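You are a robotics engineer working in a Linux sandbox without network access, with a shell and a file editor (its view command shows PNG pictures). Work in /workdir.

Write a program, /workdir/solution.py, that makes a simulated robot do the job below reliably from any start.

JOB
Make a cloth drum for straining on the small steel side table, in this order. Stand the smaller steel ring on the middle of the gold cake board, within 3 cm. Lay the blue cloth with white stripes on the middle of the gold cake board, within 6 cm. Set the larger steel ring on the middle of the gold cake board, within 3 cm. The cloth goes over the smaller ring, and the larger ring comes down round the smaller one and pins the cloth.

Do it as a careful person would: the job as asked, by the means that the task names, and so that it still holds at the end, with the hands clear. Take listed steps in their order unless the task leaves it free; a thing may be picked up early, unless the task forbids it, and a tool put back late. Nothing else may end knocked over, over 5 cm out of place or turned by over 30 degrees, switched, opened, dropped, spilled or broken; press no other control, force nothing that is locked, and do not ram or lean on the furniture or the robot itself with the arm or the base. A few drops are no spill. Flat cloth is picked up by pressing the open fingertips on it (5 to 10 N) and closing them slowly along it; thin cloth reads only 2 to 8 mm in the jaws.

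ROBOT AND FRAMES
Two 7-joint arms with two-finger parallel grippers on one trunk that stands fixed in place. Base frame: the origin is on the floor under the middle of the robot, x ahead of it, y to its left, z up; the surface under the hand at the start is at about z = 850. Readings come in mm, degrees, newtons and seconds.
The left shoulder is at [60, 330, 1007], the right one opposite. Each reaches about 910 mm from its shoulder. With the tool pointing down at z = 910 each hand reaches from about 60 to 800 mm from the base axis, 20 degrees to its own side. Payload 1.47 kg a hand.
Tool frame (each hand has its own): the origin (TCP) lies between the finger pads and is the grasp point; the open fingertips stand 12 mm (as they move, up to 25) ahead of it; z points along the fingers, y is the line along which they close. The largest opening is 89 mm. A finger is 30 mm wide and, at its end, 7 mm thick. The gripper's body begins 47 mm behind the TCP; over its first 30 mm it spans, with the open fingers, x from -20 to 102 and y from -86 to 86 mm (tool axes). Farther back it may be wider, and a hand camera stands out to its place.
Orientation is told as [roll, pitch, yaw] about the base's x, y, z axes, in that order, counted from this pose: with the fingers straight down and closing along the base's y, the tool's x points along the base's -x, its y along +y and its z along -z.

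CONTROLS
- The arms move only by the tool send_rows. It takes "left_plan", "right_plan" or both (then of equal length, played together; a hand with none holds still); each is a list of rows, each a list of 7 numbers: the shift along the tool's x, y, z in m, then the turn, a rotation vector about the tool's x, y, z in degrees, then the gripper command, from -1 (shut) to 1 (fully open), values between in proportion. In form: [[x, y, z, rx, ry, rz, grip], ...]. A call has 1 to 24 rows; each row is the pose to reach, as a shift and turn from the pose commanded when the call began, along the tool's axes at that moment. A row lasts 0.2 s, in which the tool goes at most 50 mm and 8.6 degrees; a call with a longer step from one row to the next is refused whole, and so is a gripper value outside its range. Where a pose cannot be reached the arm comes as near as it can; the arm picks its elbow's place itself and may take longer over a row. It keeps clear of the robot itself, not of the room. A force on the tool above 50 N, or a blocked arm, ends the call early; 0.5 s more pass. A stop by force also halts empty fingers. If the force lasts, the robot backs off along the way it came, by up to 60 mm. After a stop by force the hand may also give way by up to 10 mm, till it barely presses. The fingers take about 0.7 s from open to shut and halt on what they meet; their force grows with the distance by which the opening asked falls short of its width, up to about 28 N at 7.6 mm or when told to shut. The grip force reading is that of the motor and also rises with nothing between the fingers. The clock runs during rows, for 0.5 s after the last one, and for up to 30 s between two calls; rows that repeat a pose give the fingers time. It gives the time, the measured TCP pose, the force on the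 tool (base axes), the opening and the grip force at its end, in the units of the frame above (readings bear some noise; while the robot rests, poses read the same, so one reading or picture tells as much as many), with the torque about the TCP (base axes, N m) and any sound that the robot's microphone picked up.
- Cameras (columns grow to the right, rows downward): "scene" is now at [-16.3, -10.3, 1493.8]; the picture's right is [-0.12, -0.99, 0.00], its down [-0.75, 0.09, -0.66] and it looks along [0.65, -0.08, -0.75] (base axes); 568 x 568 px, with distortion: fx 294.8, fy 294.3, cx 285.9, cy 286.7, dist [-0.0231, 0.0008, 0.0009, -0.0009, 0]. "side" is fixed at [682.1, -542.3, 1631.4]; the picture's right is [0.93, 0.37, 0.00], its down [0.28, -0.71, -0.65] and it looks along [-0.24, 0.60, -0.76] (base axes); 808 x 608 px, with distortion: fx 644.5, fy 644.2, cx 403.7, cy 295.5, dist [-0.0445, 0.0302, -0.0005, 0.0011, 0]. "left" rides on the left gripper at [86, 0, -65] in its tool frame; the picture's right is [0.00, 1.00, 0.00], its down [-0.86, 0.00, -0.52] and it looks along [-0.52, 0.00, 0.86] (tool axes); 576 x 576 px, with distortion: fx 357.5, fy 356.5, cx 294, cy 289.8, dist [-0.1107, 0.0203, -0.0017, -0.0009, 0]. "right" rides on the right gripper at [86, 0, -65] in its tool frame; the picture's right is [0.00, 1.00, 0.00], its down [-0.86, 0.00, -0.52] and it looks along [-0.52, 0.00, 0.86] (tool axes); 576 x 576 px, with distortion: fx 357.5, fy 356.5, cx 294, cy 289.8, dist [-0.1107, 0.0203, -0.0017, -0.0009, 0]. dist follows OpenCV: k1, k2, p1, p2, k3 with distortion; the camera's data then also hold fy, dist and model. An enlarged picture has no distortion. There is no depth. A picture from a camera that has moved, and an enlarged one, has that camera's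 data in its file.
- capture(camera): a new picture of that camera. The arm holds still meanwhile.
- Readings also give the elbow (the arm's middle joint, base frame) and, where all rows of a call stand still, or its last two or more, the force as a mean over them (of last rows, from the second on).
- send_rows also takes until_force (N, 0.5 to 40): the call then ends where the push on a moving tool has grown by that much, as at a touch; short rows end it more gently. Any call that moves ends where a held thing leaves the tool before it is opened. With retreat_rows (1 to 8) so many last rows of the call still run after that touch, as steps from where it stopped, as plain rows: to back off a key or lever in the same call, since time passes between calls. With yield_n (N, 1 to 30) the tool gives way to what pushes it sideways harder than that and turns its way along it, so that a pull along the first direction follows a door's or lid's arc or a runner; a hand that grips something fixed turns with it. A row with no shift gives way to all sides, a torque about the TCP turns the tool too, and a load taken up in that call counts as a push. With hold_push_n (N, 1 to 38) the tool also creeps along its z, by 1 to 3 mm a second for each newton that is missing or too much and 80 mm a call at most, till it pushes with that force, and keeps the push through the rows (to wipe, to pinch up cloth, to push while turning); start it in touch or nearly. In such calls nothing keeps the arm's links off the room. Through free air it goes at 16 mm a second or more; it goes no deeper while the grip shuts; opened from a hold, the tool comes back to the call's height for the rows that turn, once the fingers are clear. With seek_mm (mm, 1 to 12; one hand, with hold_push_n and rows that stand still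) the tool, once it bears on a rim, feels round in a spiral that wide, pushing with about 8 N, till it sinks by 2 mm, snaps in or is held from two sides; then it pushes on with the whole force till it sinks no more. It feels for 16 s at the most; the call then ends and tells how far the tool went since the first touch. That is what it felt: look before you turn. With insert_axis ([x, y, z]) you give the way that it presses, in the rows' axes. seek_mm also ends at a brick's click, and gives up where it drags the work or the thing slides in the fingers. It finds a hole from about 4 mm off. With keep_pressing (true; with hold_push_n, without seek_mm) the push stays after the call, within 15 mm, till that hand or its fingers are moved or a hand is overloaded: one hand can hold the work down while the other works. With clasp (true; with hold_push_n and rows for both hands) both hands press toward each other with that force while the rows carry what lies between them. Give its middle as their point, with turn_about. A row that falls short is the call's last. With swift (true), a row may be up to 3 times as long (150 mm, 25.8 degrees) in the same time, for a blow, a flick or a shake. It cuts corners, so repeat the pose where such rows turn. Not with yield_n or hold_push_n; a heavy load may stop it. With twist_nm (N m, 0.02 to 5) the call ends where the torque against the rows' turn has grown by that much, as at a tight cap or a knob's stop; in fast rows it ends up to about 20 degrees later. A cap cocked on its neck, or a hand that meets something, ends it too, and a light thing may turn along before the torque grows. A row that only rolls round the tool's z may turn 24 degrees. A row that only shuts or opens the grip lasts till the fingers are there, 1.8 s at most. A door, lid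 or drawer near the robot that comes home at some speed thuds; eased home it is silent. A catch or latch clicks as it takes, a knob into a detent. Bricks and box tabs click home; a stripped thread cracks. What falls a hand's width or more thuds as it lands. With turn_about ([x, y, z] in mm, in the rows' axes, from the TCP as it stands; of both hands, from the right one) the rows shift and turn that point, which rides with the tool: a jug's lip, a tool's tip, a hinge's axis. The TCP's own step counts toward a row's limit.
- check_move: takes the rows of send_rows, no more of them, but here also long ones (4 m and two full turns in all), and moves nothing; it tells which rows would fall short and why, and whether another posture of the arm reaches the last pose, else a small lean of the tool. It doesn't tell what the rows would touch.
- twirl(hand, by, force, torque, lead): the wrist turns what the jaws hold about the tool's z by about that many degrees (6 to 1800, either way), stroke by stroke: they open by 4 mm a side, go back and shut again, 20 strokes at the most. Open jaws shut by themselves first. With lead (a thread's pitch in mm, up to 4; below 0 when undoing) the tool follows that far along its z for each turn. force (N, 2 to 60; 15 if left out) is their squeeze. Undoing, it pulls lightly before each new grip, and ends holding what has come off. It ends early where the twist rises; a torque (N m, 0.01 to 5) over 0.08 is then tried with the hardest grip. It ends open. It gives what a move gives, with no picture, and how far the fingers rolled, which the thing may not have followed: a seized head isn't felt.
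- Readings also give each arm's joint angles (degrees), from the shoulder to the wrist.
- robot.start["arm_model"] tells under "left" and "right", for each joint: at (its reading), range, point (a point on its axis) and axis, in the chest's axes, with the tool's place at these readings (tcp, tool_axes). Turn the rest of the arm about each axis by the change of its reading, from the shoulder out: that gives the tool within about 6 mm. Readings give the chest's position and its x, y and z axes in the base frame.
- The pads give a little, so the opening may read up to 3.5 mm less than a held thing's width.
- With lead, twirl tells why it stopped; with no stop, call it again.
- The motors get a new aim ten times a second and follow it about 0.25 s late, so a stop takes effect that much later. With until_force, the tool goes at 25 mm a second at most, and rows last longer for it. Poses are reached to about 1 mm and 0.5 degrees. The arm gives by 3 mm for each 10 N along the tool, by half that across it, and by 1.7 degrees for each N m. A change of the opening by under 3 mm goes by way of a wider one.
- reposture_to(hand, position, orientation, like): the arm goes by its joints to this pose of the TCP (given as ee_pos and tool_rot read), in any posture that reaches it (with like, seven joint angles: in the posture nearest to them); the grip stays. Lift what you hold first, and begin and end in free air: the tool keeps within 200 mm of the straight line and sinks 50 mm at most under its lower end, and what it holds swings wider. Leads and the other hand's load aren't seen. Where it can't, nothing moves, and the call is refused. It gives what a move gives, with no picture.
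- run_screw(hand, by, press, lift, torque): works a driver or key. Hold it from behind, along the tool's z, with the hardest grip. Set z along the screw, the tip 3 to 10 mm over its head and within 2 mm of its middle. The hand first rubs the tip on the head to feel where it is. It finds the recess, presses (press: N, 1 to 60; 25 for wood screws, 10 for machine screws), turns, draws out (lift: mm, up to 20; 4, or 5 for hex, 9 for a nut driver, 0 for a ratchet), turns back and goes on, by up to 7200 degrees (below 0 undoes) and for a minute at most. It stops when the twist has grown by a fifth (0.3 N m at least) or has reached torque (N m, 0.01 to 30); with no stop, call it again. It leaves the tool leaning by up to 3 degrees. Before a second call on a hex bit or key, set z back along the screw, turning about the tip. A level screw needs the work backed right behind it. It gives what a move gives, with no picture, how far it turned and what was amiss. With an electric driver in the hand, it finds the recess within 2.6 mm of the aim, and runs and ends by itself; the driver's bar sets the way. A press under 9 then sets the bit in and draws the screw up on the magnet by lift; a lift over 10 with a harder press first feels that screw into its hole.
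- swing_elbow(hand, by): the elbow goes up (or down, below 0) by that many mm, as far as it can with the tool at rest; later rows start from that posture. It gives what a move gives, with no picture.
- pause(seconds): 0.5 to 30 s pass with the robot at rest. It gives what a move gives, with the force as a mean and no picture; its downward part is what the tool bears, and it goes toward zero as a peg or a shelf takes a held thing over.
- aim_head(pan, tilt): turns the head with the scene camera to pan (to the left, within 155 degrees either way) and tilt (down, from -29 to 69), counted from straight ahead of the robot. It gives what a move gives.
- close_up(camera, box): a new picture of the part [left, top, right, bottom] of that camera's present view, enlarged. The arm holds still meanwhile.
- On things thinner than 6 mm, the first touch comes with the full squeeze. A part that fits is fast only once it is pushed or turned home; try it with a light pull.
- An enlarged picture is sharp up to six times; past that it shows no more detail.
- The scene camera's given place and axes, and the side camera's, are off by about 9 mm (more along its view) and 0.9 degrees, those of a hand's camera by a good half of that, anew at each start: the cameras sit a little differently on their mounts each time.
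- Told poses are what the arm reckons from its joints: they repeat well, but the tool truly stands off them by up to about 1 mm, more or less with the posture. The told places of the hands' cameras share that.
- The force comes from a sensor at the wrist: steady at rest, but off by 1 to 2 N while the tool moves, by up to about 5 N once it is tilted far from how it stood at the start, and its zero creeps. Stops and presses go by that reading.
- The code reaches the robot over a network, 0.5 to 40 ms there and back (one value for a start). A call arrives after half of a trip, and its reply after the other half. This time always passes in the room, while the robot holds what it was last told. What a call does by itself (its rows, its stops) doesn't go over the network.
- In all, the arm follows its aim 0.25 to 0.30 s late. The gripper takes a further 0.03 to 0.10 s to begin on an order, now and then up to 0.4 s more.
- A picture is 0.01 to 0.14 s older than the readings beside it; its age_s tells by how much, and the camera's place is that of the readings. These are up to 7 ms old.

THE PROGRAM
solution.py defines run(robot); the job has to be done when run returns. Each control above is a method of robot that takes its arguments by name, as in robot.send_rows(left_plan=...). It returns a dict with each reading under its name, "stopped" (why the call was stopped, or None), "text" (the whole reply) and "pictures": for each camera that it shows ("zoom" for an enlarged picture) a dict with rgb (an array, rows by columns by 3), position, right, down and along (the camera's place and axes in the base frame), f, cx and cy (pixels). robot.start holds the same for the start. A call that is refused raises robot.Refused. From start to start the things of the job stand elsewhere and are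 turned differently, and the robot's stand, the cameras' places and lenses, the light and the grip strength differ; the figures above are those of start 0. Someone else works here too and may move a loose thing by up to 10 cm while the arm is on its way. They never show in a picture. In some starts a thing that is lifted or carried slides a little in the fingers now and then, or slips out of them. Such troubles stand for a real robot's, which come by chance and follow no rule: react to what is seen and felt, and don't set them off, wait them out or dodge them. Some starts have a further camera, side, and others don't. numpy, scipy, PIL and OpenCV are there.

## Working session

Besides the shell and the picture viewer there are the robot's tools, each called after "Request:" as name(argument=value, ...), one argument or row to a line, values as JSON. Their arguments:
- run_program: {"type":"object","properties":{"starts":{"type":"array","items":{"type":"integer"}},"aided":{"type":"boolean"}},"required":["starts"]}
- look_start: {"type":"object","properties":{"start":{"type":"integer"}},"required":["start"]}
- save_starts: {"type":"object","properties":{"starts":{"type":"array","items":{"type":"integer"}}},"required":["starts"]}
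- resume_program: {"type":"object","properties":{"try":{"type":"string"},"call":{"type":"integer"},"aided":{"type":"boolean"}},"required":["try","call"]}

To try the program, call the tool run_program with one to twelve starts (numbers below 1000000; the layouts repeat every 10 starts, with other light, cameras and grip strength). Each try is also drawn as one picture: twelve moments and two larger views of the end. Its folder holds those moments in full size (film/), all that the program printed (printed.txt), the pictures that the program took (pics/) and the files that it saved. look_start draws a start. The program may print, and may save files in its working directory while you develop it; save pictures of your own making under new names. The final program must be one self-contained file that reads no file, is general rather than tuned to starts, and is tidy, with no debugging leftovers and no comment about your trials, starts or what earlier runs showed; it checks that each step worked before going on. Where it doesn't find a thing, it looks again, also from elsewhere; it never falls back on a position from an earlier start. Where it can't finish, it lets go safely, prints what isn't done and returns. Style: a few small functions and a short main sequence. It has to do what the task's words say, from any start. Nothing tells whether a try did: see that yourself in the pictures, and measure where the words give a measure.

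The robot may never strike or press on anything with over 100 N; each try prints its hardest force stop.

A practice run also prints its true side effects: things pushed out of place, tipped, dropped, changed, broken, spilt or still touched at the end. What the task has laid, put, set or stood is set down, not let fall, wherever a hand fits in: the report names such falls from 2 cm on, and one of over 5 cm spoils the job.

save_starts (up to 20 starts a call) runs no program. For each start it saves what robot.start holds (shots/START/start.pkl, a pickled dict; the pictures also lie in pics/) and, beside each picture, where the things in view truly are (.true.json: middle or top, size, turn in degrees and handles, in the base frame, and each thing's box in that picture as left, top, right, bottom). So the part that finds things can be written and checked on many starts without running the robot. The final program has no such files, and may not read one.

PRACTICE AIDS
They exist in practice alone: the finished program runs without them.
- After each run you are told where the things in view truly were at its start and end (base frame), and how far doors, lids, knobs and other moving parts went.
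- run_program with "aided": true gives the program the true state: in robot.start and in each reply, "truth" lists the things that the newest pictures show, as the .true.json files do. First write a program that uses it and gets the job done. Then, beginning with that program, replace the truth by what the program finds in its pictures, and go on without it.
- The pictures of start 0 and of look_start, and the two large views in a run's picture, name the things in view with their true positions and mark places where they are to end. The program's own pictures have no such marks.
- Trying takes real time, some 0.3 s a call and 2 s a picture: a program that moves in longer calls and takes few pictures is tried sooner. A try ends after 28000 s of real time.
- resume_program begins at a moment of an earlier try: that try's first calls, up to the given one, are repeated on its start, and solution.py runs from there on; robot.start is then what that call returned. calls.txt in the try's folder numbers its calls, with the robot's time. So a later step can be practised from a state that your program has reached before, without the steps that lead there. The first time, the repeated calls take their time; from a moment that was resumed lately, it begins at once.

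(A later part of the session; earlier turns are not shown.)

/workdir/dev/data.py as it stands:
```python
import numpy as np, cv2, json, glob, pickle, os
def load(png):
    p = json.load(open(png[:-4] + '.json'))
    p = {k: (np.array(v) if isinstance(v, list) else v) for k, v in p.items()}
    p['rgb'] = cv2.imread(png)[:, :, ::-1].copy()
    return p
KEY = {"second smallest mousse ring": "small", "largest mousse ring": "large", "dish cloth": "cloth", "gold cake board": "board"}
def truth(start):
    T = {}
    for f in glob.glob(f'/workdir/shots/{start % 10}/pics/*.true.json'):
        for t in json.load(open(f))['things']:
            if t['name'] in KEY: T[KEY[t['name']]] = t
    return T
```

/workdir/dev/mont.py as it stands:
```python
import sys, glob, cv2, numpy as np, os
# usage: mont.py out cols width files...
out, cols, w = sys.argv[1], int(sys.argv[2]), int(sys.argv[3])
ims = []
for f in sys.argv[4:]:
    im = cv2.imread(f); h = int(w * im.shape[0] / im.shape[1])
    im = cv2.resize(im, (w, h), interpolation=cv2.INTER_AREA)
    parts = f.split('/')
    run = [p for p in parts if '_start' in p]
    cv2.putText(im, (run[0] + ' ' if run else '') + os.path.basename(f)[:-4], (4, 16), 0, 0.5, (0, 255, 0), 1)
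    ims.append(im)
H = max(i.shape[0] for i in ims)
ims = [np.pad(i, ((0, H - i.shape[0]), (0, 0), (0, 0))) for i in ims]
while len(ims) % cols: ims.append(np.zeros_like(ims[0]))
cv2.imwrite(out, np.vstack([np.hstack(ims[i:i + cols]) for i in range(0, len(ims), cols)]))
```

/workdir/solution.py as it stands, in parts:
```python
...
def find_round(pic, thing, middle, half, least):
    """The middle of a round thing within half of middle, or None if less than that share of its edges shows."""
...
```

```bash
cd /workdir/dev && cp good_v5.py ../solution.py; for d in ../runs/022_*; do echo $d; awk '/^laid/{f=1} f{print}' $d/log.txt | grep -v "~ cloth" | head -18 | cut -c1-130; grep "~ large" $d/log.txt | head -4; done
```

```text
../runs/022_start76
      ~ large -> [853.0, -77.0, 875.0] 0 
      ~ large -> [898.0, -62.0, 875.0] 0 
      ~ large -> [899.0, -58.0, 875.0] 0 
      ~ large -> [887.0, -59.0, 875.0] 0 
../runs/022_start77
laid [3.87, 10.21] 122.73 0.74
#71 t=149.6 send_rows  L[310.7, 430.6, 1139.0] g39.4 Fz0.1 
find large ring [912.0, -208.0] 0.35
#74 t=154.3 send_rows  R[821.9, -219.3, 1019.6] g39.4 Fz-0.1 
find large ring [948.5, -213.5] 0.45
#76 t=155.8 send_rows  R[821.7, -219.2, 1019.8] g43.5 Fz-0.1 
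#77 t=157.5 send_rows  R[852.2, -226.5, 937.3] g43.5 Fz0.2 
#78 t=160.5 send_rows {'until_force': 6} R[852.6, -226.9, 892.4] g43.5 Fz-0.1 
#79 t=164.7 send_rows  R[709.4, -243.5, 894.6] g43.5 Fz0.2 
      ~ large -> [815.0, -231.0, 875.0] 0 
#80 t=166.6 send_rows  R[709.6, -243.5, 894.9] g5.4 Fz-0.3 
      ~ large -> [796.0, -233.0, 875.0] 0 
#81 t=168.6 send_rows  R[708.6, -244.2, 982.5] g5.4 Fz-2.4 
      ~ large -> [795.0, -233.0, 962.0] 0 
#82 t=172.6 send_rows  R[418.3, 21.1, 981.8] g5.4 Fz-1.9 
      ~ large -> [481.0, 82.0, 961.0] 1 
#83 t=178.0 send_rows {'until_force': 6} R[419.7, 20.8, 899.5] g5.4 Fz-0.1 STOP stopped in row 24 (right hand): the force on the t
      ~ large -> [482.0, 81.0, 880.0] 0 
      ~ large -> [864.0, -226.0, 875.0] 0 
      ~ large -> [949.0, -215.0, 875.0] 0 
      ~ large -> [815.0, -231.0, 875.0] 0 
      ~ large -> [796.0, -233.0, 875.0] 0 
../runs/022_start81
laid [1.0, -5.0] 127.81 0.75
#71 t=144.7 send_rows  L[309.1, 429.9, 1139.9] g40.0 Fz-0.3 
find large ring [920.0, -136.0] 0.36
#74 t=149.6 send_rows  R[831.9, -155.4, 1019.5] g40.0 Fz0.0 
find large ring [947.5, -137.0] 0.53
#76 t=150.9 send_rows  R[831.8, -155.5, 1019.9] g44.0 Fz0.1 
#77 t=152.5 send_rows  R[851.3, -158.8, 936.9] g44.0 Fz0.3 
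#78 t=155.6 send_rows {'until_force': 6} R[851.1, -158.6, 891.2] g44.0 Fz0.3 
#79 t=160.0 send_rows  R[700.9, -190.8, 894.7] g44.0 Fz0.3 
      ~ large -> [804.0, -167.0, 875.0] 0 
#80 t=161.6 send_rows  R[700.8, -190.9, 894.5] g5.9 Fz0.3 
      ~ large -> [786.0, -172.0, 875.0] 0 
#81 t=163.4 send_rows  R[699.9, -191.2, 983.1] g5.9 Fz-2.5 
      ~ large -> [785.0, -172.0, 963.0] 1 
#82 t=167.3 send_rows  R[403.7, 29.0, 982.6] g5.9 Fz-2.4 
      ~ large -> [464.0, 92.0, 963.0] 0 
#83 t=172.9 send_rows {'until_force': 6} R[403.6, 28.8, 899.1] g5.9 Fz-0.7 STOP stopped in row 24 (right hand): the force on the t
      ~ large -> [463.0, 92.0, 881.0] 1 
      ~ large -> [860.0, -157.0, 875.0] 0 
      ~ large -> [949.0, -136.0, 875.0] 0 
      ~ large -> [804.0, -167.0, 875.0] 0 
      ~ large -> [786.0, -172.0, 875.0] 0 
```

```bash
cd /workdir/dev && awk '/^shift/{f=1} f{print}' ../runs/022_start76/log.txt | grep -v "~ cloth\|cake board" | head -34 | cut -c1-175
```

```text
shift [7.27, 1.43] [-0.15, -3.21]
#17 t=31.9 send_rows  R[307.0, -429.7, 1142.2] g88.7 Fz0.0 
find large ring [842.0, -88.0] 0.38
#20 t=36.8 send_rows  R[756.3, -115.1, 1018.6] g88.7 Fz-0.1 
find large ring [853.0, -78.5] 0.59
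#22 t=38.6 send_rows  R[756.1, -115.1, 1018.9] g43.5 Fz0.0 
#23 t=40.2 send_rows  R[765.7, -105.7, 939.4] g43.5 Fz0.1 
#24 t=43.2 send_rows {'until_force': 6} R[766.1, -105.6, 894.3] g43.5 Fz0.3 
#25 t=46.7 send_rows {'until_force': 10} R[821.3, -87.5, 893.1] g44.0 Fz1.7 STOP stopped in row 10 (right hand): the force on the tool changed by as much as was asked; the com
      ~ large -> [898.0, -62.0, 875.0] 0 
#26 t=48.2 send_rows  R[821.0, -81.4, 893.5] g46.4 Fz1.3 STOP stopped in row 5 (right hand): the force on the tool passed its limit at 63 N (the readings are from after the
      ~ large -> [899.0, -58.0, 875.0] 0 
#27 t=52.8 send_rows  R[306.6, -430.8, 1122.9] g43.2 Fz0.2 
      ~ large -> [887.0, -59.0, 875.0] 0 
#30 t=56.3 send_rows  L[379.6, 128.6, 1059.7] g88.7 Fz0.1 
#32 t=58.0 send_rows  L[388.7, 143.7, 1059.9] g88.7 Fz0.0 
#34 t=62.9 send_rows  L[388.9, 143.9, 1060.4] g88.7 Fz0.3 
#36 t=67.8 send_rows  L[389.0, 143.2, 1059.8] g88.7 Fz0.1 
#37 t=70.6 send_rows  L[309.6, 429.8, 1141.0] g88.7 Fz0.6 
#38 t=74.6 send_rows  R[387.6, 143.7, 1061.5] g43.5 Fz0.1 
shift [-0.0, 0.0] [-0.0, 0.0]
#40 t=78.8 send_rows  R[311.1, -430.2, 1140.8] g43.2 Fz0.1 
find large ring [874.0, -68.0] 0.41
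#43 t=83.8 send_rows  R[789.5, -97.0, 1021.4] g43.2 Fz0.3 
find large ring [891.0, -60.0] 0.55
#45 t=85.2 send_rows  R[789.4, -97.0, 1021.5] g43.5 Fz0.2 
#46 t=86.8 send_rows  R[799.9, -89.2, 938.4] g43.5 Fz0.1 
#47 t=90.0 send_rows {'until_force': 6} R[799.9, -89.5, 893.1] g43.2 Fz0.2 
#48 t=92.1 send_rows {'until_force': 10} R[822.4, -81.2, 892.7] g43.2 Fz0.4 STOP stopped in row 6 (right hand): the force on the tool changed by as much as was asked; the comm
      ~ large -> [899.0, -53.0, 875.0] 0 
#49 t=93.7 send_rows  R[827.3, -75.5, 892.8] g52.4 Fz1.6 STOP stopped in row 6 (right hand): the force on the tool passed its limit at 64 N (the readings are from after the
#50 t=98.3 send_rows  R[305.2, -428.3, 1128.8] g44.0 Fz0.1 
      ~ large -> [887.0, -54.0, 875.0] 0 
#53 t=101.8 send_rows  L[379.4, 128.8, 1059.8] g88.7 Fz0.0 
```

View /workdir/runs/022_start76/film.png

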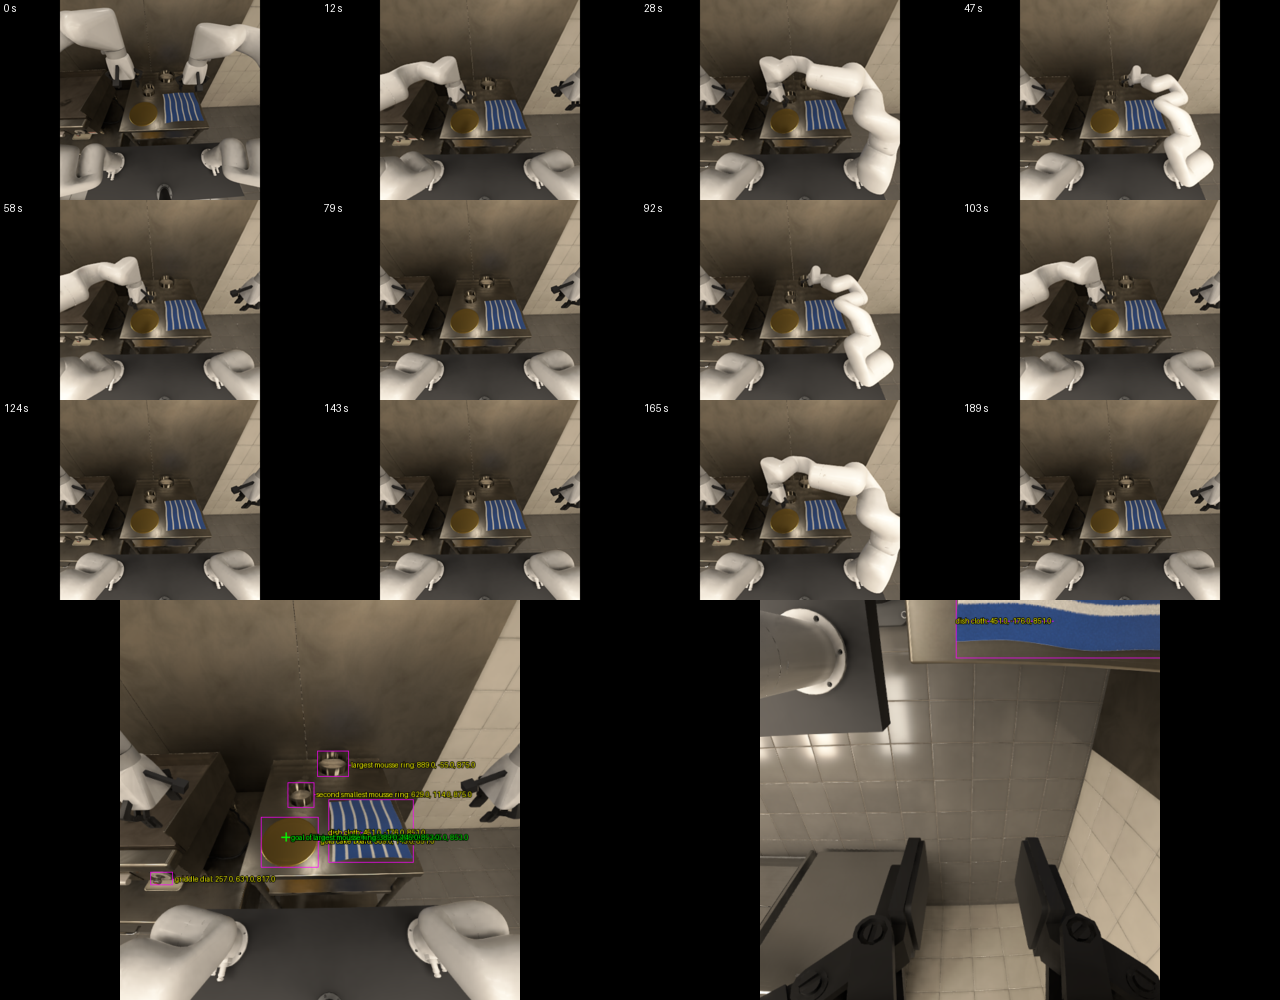

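```bash
cd /workdir/dev && cmp good_v5.py ../solution.py && echo clean && grep -nE "open\(|note|truth|pickle|json" ../solution.py
```

```text
clean
```

Request:
run_program(
  starts=[2000,2111,2222,2333,2444,2555,2666,2777,2888,2999,31413,27186],
)

```text
start 2000: the program ran to its end; ended at 161 s after 76 calls; force stops 0; side effects: none; picture: runs/023_start2000/film.png
truly, at the start (base frame, mm): second smallest mousse ring middle [680.0, 130.0, 875.0], turned -90.0 degrees; gold cake board face top [465.0, 131.0, 853.0], turned 16.0 degrees; dish cloth middle [451.0, -176.0, 851.0], its own corners [[290.0, -23.0, 851.0], [298.0, -326.0, 851.0], [602.0, -323.0, 851.0], [594.0, -21.0, 851.0]], 100% lying open; largest mousse ring middle [757.0, -65.0, 875.0], turned 106.0 degrees; gold cake board middle [465.0, 131.0, 851.0], turned 16.0 degrees
truly, at the end (base frame, mm): second smallest mousse ring middle [470.0, 131.0, 878.0], turned -99.0 degrees; gold cake board face top [465.0, 131.0, 853.0], turned 16.0 degrees; dish cloth middle [468.0, 130.0, 869.0], its own corners [[357.0, 277.0, 851.0], [402.0, 0.0, 851.0], [562.0, -13.0, 851.0], [586.0, 260.0, 851.0]], 61% lying open; largest mousse ring middle [473.0, 133.0, 880.0], turned 132.0 degrees; griddle dial middle [257.0, 631.0, 817.0], turned to 0.0 degrees (shut 0.0, open 260.0); gold cake board middle [465.0, 131.0, 851.0], turned 16.0 degrees
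truly, parts that move: griddle dial turns from 0 (shut) to 260 (open) degrees: 0 at the start, 0 to 0 on the way, 0 at the end

start 2111: the program ran to its end; ended at 157 s after 77 calls; force stops 0; side effects: none; picture: runs/023_start2111/film.png
truly, at the start (base frame, mm): second smallest mousse ring middle [723.0, 57.0, 875.0], turned 99.0 degrees; gold cake board face top [462.0, 90.0, 853.0], turned -158.0 degrees; dish cloth middle [501.0, -226.0, 851.0], its own corners [[340.0, -73.0, 851.0], [348.0, -376.0, 851.0], [652.0, -373.0, 851.0], [644.0, -71.0, 851.0]], 100% lying open; largest mousse ring middle [860.0, -157.0, 875.0], turned -144.0 degrees; gold cake board middle [462.0, 90.0, 851.0], turned -158.0 degrees
truly, at the end (base frame, mm): second smallest mousse ring middle [464.0, 88.0, 878.0], turned 88.0 degrees; gold cake board face top [462.0, 90.0, 853.0], turned -158.0 degrees; dish cloth middle [456.0, 87.0, 869.0], its own corners [[387.0, 236.0, 851.0], [349.0, -46.0, 851.0], [566.0, -47.0, 851.0], [568.0, 215.0, 851.0]], 61% lying open; largest mousse ring middle [462.0, 91.0, 881.0], turned -109.0 degrees; griddle dial middle [307.0, 581.0, 817.0], turned to 0.0 degrees (shut 0.0, open 260.0)
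truly, parts that move: griddle dial turns from 0 (shut) to 260 (open) degrees: 0 at the start, 0 to 0 on the way, 0 at the end

start 2222: the program ran to its end; ended at 154 s after 77 calls; force stops 0; side effects: none; picture: runs/023_start2222/film.png
truly, at the start (base frame, mm): second smallest mousse ring middle [623.0, 127.0, 875.0], turned -73.0 degrees; gold cake board face top [375.0, 125.0, 853.0], turned 175.0 degrees; dish cloth middle [451.0, -176.0, 851.0], its own corners [[290.0, -23.0, 851.0], [298.0, -326.0, 851.0], [602.0, -323.0, 851.0], [594.0, -21.0, 851.0]], 100% lying open; largest mousse ring middle [795.0, -180.0, 875.0], turned -171.0 degrees; griddle dial middle [256.0, 632.0, 817.0], turned to 0.0 degrees (shut 0.0, open 260.0)
truly, at the end (base frame, mm): second smallest mousse ring middle [378.0, 128.0, 878.0], turned -84.0 degrees; gold cake board face top [375.0, 125.0, 853.0], turned 175.0 degrees; dish cloth middle [380.0, 131.0, 869.0], its own corners [[239.0, 251.0, 851.0], [250.0, 19.0, 851.0], [464.0, -7.0, 851.0], [472.0, 274.0, 851.0]], 62% lying open; largest mousse ring middle [379.0, 130.0, 880.0], turned -130.0 degrees; griddle dial middle [256.0, 632.0, 817.0], turned to 0.0 degrees (shut 0.0, open 260.0); gold cake board middle [375.0, 125.0, 851.0], turned 175.0 degrees
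truly, parts that move: griddle dial turns from 0 (shut) to 260 (open) degrees: 0 at the start, 0 to 0 on the way, 0 at the end

start 2333: the program ran to its end; ended at 167 s after 91 calls; force stops 0; side effects: none; picture: runs/023_start2333/film.png
truly, at the start (base frame, mm): second smallest mousse ring middle [686.0, 78.0, 875.0], turned -74.0 degrees; gold cake board face top [406.0, 144.0, 853.0], turned 74.0 degrees; dish cloth middle [451.0, -176.0, 851.0], its own corners [[290.0, -23.0, 851.0], [298.0, -326.0, 851.0], [602.0, -323.0, 851.0], [594.0, -21.0, 851.0]], 100% lying open; largest mousse ring middle [748.0, -232.0, 875.0], turned -140.0 degrees; gold cake board middle [406.0, 144.0, 851.0], turned 74.0 degrees
truly, at the end (base frame, mm): second smallest mousse ring middle [410.0, 146.0, 878.0], turned -79.0 degrees; gold cake board face top [406.0, 144.0, 853.0], turned 74.0 degrees; dish cloth middle [413.0, 156.0, 868.0], its own corners [[293.0, 298.0, 851.0], [277.0, 49.0, 851.0], [500.0, 13.0, 851.0], [511.0, 292.0, 851.0]], 62% lying open; largest mousse ring middle [410.0, 146.0, 880.0], turned -95.0 degrees; griddle dial middle [256.0, 632.0, 817.0], turned to 0.0 degrees (shut 0.0, open 260.0); gold cake board middle [406.0, 144.0, 851.0], turned 74.0 degrees
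truly, parts that move: griddle dial turns from 0 (shut) to 260 (open) degrees: 0 at the start, 0 to 0 on the way, 0 at the end
stand_small_ring: the fingers missed the small ring

start 2444: the program ran to its end; ended at 178 s after 93 calls; force stops 0; side effects: none; picture: runs/023_start2444/film.png
truly, at the start (base frame, mm): second smallest mousse ring middle [675.0, 108.0, 875.0], turned -110.0 degrees; gold cake board face top [362.0, 134.0, 853.0], turned -91.0 degrees; dish cloth middle [451.0, -176.0, 851.0], its own corners [[290.0, -23.0, 851.0], [298.0, -326.0, 851.0], [602.0, -323.0, 851.0], [594.0, -21.0, 851.0]], 100% lying open; largest mousse ring middle [773.0, -104.0, 875.0], turned 31.0 degrees; griddle dial middle [256.0, 632.0, 817.0], turned to 0.0 degrees (shut 0.0, open 260.0); grease drawer middle [392.0, 812.0, 784.0], slid to 0.0 (shut 0.0, open 240.0); gold cake board middle [362.0, 134.0, 851.0], turned -91.0 degrees
truly, at the end (base frame, mm): second smallest mousse ring middle [362.0, 138.0, 878.0], turned -125.0 degrees; gold cake board face top [362.0, 134.0, 853.0], turned -91.0 degrees; dish cloth middle [368.0, 147.0, 868.0], its own corners [[227.0, 268.0, 850.0], [236.0, 33.0, 851.0], [465.0, -2.0, 851.0], [438.0, 279.0, 852.0]], 63% lying open; largest mousse ring middle [364.0, 139.0, 881.0], turned 69.0 degrees; griddle dial middle [256.0, 632.0, 817.0], turned to 0.0 degrees (shut 0.0, open 260.0); gold cake board middle [362.0, 134.0, 851.0], turned -91.0 degrees
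truly, parts that move: griddle dial turns from 0 (shut) to 260 (open) degrees: 0 at the start, 0 to 0 on the way, 0 at the end; grease drawer slides from 0 (shut) to 240 (open) mm: 0 at the start, 0 to 0 on the way, 0 at the end
stand_small_ring: the fingers missed the small ring

start 2555: the program ran to its end; ended at 185 s after 92 calls; force stops 0; side effects: none; picture: runs/023_start2555/film.png
truly, at the start (base frame, mm): second smallest mousse ring middle [585.0, 65.0, 875.0], turned 179.0 degrees; gold cake board face top [348.0, 130.0, 853.0], turned -95.0 degrees; dish cloth middle [401.0, -176.0, 851.0], its own corners [[240.0, -23.0, 851.0], [248.0, -326.0, 851.0], [552.0, -323.0, 851.0], [544.0, -21.0, 851.0]], 100% lying open; largest mousse ring middle [816.0, -219.0, 875.0], turned -131.0 degrees; gold cake board middle [348.0, 130.0, 851.0], turned -95.0 degrees
truly, at the end (base frame, mm): second smallest mousse ring middle [349.0, 130.0, 878.0], turned 166.0 degrees; gold cake board face top [348.0, 130.0, 853.0], turned -95.0 degrees; dish cloth middle [351.0, 137.0, 868.0], its own corners [[225.0, 275.0, 851.0], [230.0, 7.0, 851.0], [429.0, -2.0, 851.0], [448.0, 277.0, 851.0]], 63% lying open; largest mousse ring middle [348.0, 132.0, 880.0], turned -81.0 degrees; griddle dial middle [207.0, 631.0, 817.0], turned to 0.0 degrees (shut 0.0, open 260.0); gold cake board middle [348.0, 130.0, 851.0], turned -95.0 degrees
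truly, parts that move: griddle dial turns from 0 (shut) to 260 (open) degrees: 0 at the start, 0 to 0 on the way, 0 at the end
stand_small_ring: the fingers missed the small ring

start 2666: the program ran to its end; ended at 158 s after 77 calls; force stops 0; side effects: none; picture: runs/023_start2666/film.png
truly, at the start (base frame, mm): second smallest mousse ring middle [629.0, 114.0, 875.0], turned 88.0 degrees; gold cake board face top [389.0, 145.0, 853.0], turned -146.0 degrees; dish cloth middle [451.0, -176.0, 851.0], its own corners [[290.0, -23.0, 851.0], [298.0, -326.0, 851.0], [602.0, -323.0, 851.0], [594.0, -21.0, 851.0]], 100% lying open; largest mousse ring middle [853.0, -77.0, 875.0], turned 153.0 degrees; gold cake board middle [389.0, 145.0, 851.0], turned -146.0 degrees
truly, at the end (base frame, mm): second smallest mousse ring middle [391.0, 146.0, 878.0], turned 81.0 degrees; gold cake board face top [389.0, 145.0, 853.0], turned -146.0 degrees; dish cloth middle [391.0, 151.0, 868.0], its own corners [[258.0, 282.0, 851.0], [269.0, 22.0, 851.0], [469.0, 15.0, 851.0], [491.0, 289.0, 851.0]], 61% lying open; largest mousse ring middle [393.0, 149.0, 880.0], turned -168.0 degrees; griddle dial middle [257.0, 631.0, 817.0], turned to 0.0 degrees (shut 0.0, open 260.0); gold cake board middle [389.0, 145.0, 851.0], turned -146.0 degrees
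truly, parts that move: griddle dial turns from 0 (shut) to 260 (open) degrees: 0 at the start, 0 to 0 on the way, 0 at the end

start 2777: the program ran to its end; ended at 176 s after 90 calls; force stops 0; side effects: none; picture: runs/023_start2777/film.png
truly, at the start (base frame, mm): second smallest mousse ring middle [749.0, 80.0, 875.0], turned -52.0 degrees; gold cake board face top [480.0, 80.0, 853.0], turned -90.0 degrees; dish cloth middle [501.0, -226.0, 851.0], its own corners [[340.0, -73.0, 851.0], [348.0, -376.0, 851.0], [652.0, -373.0, 851.0], [644.0, -71.0, 851.0]], 100% lying open; largest mousse ring middle [864.0, -226.0, 875.0], turned 166.0 degrees; griddle dial middle [306.0, 582.0, 817.0], turned to 0.0 degrees (shut 0.0, open 260.0); grease drawer middle [442.0, 762.0, 784.0], slid to 0.0 (shut 0.0, open 240.0); gold cake board middle [480.0, 80.0, 851.0], turned -90.0 degrees
truly, at the end (base frame, mm): second smallest mousse ring middle [483.0, 80.0, 878.0], turned -64.0 degrees; gold cake board face top [480.0, 80.0, 853.0], turned -90.0 degrees; dish cloth middle [482.0, 79.0, 869.0], its own corners [[378.0, 228.0, 851.0], [402.0, -52.0, 851.0], [611.0, -38.0, 851.0], [563.0, 204.0, 851.0]], 60% lying open; largest mousse ring middle [484.0, 82.0, 880.0], turned -161.0 degrees; griddle dial middle [306.0, 582.0, 817.0], turned to 0.0 degrees (shut 0.0, open 260.0)
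truly, parts that move: griddle dial turns from 0 (shut) to 260 (open) degrees: 0 at the start, 0 to 0 on the way, 0 at the end; grease drawer slides from 0 (shut) to 240 (open) mm: 0 at the start, 0 to 0 on the way, 0 at the end
set_large_ring: a move was stopped: stopped in row 1 (right hand): the held thing left the tool; the commanded pose is now the measured one

start 2888: the program ran to its end; ended at 162 s after 77 calls; force stops 0; side effects: none; picture: runs/023_start2888/film.png
truly, at the start (base frame, mm): second smallest mousse ring middle [675.0, 11.0, 875.0], turned 93.0 degrees; gold cake board face top [472.0, 135.0, 853.0], turned 100.0 degrees; dish cloth middle [451.0, -176.0, 851.0], its own corners [[290.0, -23.0, 851.0], [298.0, -326.0, 851.0], [602.0, -323.0, 851.0], [594.0, -21.0, 851.0]], 100% lying open; largest mousse ring middle [843.0, -216.0, 875.0], turned -101.0 degrees; griddle dial middle [257.0, 631.0, 817.0], turned to 0.0 degrees (shut 0.0, open 260.0)
truly, at the end (base frame, mm): second smallest mousse ring middle [473.0, 134.0, 878.0], turned 93.0 degrees; gold cake board face top [472.0, 135.0, 853.0], turned 100.0 degrees; dish cloth middle [475.0, 140.0, 869.0], its own corners [[347.0, 277.0, 851.0], [350.0, 18.0, 851.0], [562.0, 1.0, 851.0], [561.0, 277.0, 851.0]], 62% lying open; largest mousse ring middle [474.0, 138.0, 881.0], turned -60.0 degrees; griddle dial middle [257.0, 631.0, 817.0], turned to 0.0 degrees (shut 0.0, open 260.0); gold cake board middle [472.0, 135.0, 851.0], turned 100.0 degrees
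truly, parts that move: griddle dial turns from 0 (shut) to 260 (open) degrees: 0 at the start, 0 to 0 on the way, 0 at the end

start 2999: the program ran to its end; ended at 151 s after 77 calls; force stops 0; side effects: none; picture: runs/023_start2999/film.png
truly, at the start (base frame, mm): second smallest mousse ring middle [623.0, 67.0, 875.0], turned -7.0 degrees; gold cake board face top [408.0, 121.0, 853.0], turned -90.0 degrees; dish cloth middle [401.0, -176.0, 851.0], its own corners [[240.0, -23.0, 851.0], [248.0, -326.0, 851.0], [552.0, -323.0, 851.0], [544.0, -21.0, 851.0]], 100% lying open; largest mousse ring middle [820.0, 28.0, 875.0], turned -96.0 degrees; gold cake board middle [408.0, 121.0, 851.0], turned -90.0 degrees
truly, at the end (base frame, mm): second smallest mousse ring middle [410.0, 121.0, 878.0], turned -11.0 degrees; gold cake board face top [408.0, 121.0, 853.0], turned -90.0 degrees; dish cloth middle [411.0, 126.0, 868.0], its own corners [[284.0, 262.0, 851.0], [281.0, 5.0, 851.0], [503.0, -14.0, 851.0], [517.0, 264.0, 851.0]], 66% lying open; largest mousse ring middle [410.0, 121.0, 881.0], turned -107.0 degrees; griddle dial middle [207.0, 631.0, 817.0], turned to 0.0 degrees (shut 0.0, open 260.0); gold cake board middle [408.0, 121.0, 851.0], turned -90.0 degrees
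truly, parts that move: griddle dial turns from 0 (shut) to 260 (open) degrees: 0 at the start, 0 to 0 on the way, 0 at the end

start 31413: the program ran to its end; ended at 169 s after 89 calls; force stops 0; side effects: none; picture: runs/023_start31413/film.png
truly, at the start (base frame, mm): second smallest mousse ring middle [686.0, 78.0, 875.0], turned -74.0 degrees; gold cake board face top [406.0, 144.0, 853.0], turned 74.0 degrees; dish cloth middle [451.0, -176.0, 851.0], its own corners [[290.0, -23.0, 851.0], [298.0, -326.0, 851.0], [602.0, -323.0, 851.0], [594.0, -21.0, 851.0]], 100% lying open; largest mousse ring middle [748.0, -232.0, 875.0], turned -140.0 degrees; griddle dial middle [257.0, 631.0, 817.0], turned to 0.0 degrees (shut 0.0, open 260.0)
truly, at the end (base frame, mm): second smallest mousse ring middle [409.0, 144.0, 878.0], turned -85.0 degrees; gold cake board face top [406.0, 144.0, 853.0], turned 74.0 degrees; dish cloth middle [413.0, 155.0, 868.0], its own corners [[289.0, 297.0, 851.0], [283.0, 39.0, 851.0], [493.0, 12.0, 853.0], [513.0, 289.0, 851.0]], 63% lying open; largest mousse ring middle [406.0, 147.0, 880.0], turned -95.0 degrees; griddle dial middle [257.0, 631.0, 817.0], turned to 0.0 degrees (shut 0.0, open 260.0); gold cake board middle [406.0, 144.0, 851.0], turned 74.0 degrees
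truly, parts that move: griddle dial turns from 0 (shut) to 260 (open) degrees: 0 at the start, 0 to 0 on the way, 0 at the end
stand_small_ring: a finger came down on the small ring

start 27186: the program ran to its end; ended at 159 s after 77 calls; force stops 0; side effects: none; picture: runs/023_start27186/film.png
truly, at the start (base frame, mm): second smallest mousse ring middle [629.0, 114.0, 875.0], turned 88.0 degrees; gold cake board face top [389.0, 145.0, 853.0], turned -146.0 degrees; dish cloth middle [451.0, -176.0, 851.0], its own corners [[290.0, -23.0, 851.0], [298.0, -326.0, 851.0], [602.0, -323.0, 851.0], [594.0, -21.0, 851.0]], 100% lying open; largest mousse ring middle [853.0, -77.0, 875.0], turned 153.0 degrees; griddle dial middle [257.0, 631.0, 817.0], turned to 0.0 degrees (shut 0.0, open 260.0); grease drawer middle [392.0, 812.0, 784.0], slid to 0.0 (shut 0.0, open 240.0); gold cake board middle [389.0, 145.0, 851.0], turned -146.0 degrees
truly, at the end (base frame, mm): second smallest mousse ring middle [392.0, 144.0, 878.0], turned 81.0 degrees; gold cake board face top [389.0, 145.0, 853.0], turned -146.0 degrees; dish cloth middle [394.0, 150.0, 869.0], its own corners [[260.0, 279.0, 851.0], [266.0, 37.0, 851.0], [480.0, 10.0, 851.0], [482.0, 291.0, 851.0]], 62% lying open; largest mousse ring middle [394.0, 147.0, 880.0], turned -170.0 degrees; griddle dial middle [257.0, 631.0, 817.0], turned to 0.0 degrees (shut 0.0, open 260.0); gold cake board middle [389.0, 145.0, 851.0], turned -146.0 degrees
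truly, parts that move: griddle dial turns from 0 (shut) to 260 (open) degrees: 0 at the start, 0 to 0 on the way, 0 at the end; grease drawer slides from 0 (shut) to 240 (open) mm: 0 at the start, 0 to 0 on the way, 0 at the end
```

```bash
cd /workdir/dev && cmp ../solution.py ../runs/023_start2000/solution.py && echo "solution.py = the version that was run" && python mont.py /workdir/view/m.png 4 340 $(for d in ../runs/023_start*; do ls $d/pics/*_left.png $d/pics/*_right.png | sort -t/ -k5 | tail -1; done) && python - <<'E'
import glob, numpy as np, main
from data import load
main.note=lambda *a: None
for s,c in ((2333,(686,78)),(2444,(675,108)),(2555,(585,65)),(31413,(686,78))):
    out=[]
    for f in sorted(glob.glob(f'../runs/023_start{s}/pics/*_left.png')+glob.glob(f'../runs/023_start{s}/pics/*_right.png')):
        n=int(f.split('/')[-1][:3])
        if 25<n<62:
            p=main.find_round(load(f),main.SMALL,np.array(c,float),130,0.4)
            if p is not None: out.append((n,p.tolist()))
    print(s,'true start',c,out)
E
```

```text
solution.py = the version that was run
2333 true start (686, 78) [(31, [691.0, 78.5]), (50, [619.0, 96.5])]
2444 true start (675, 108) [(31, [669.5, 114.5]), (50, [746.0, 131.0])]
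2555 true start (585, 65) [(31, [591.5, 64.0]), (49, [681.5, 82.0])]
31413 true start (686, 78) [(31, [692.5, 78.5]), (41, [658.0, 164.0]), (47, [658.0, 164.0])]
```

View /workdir/view/m.png

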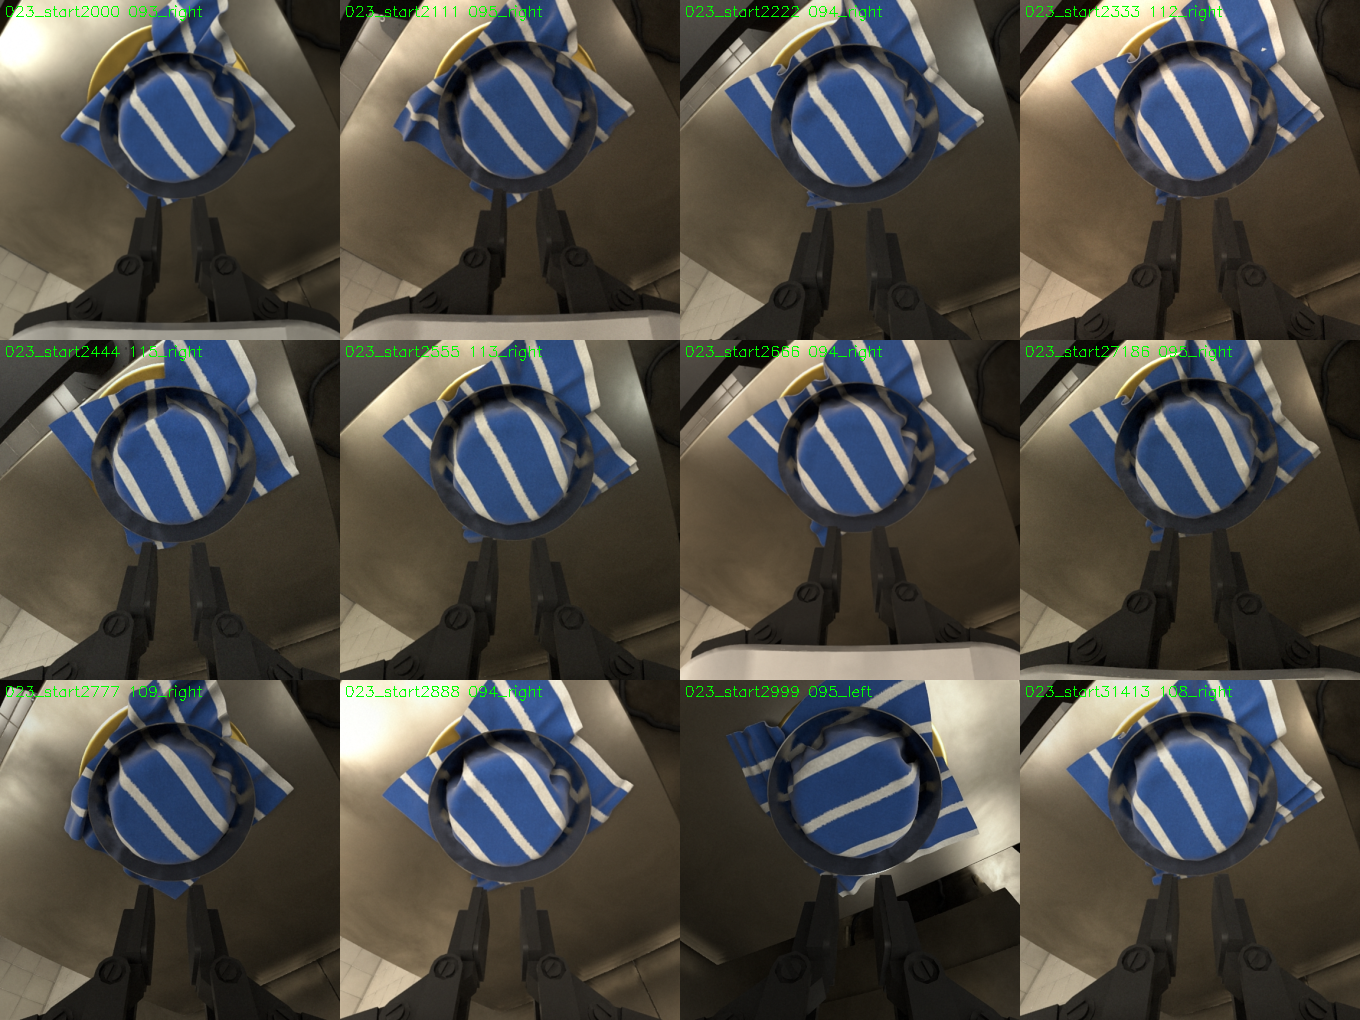

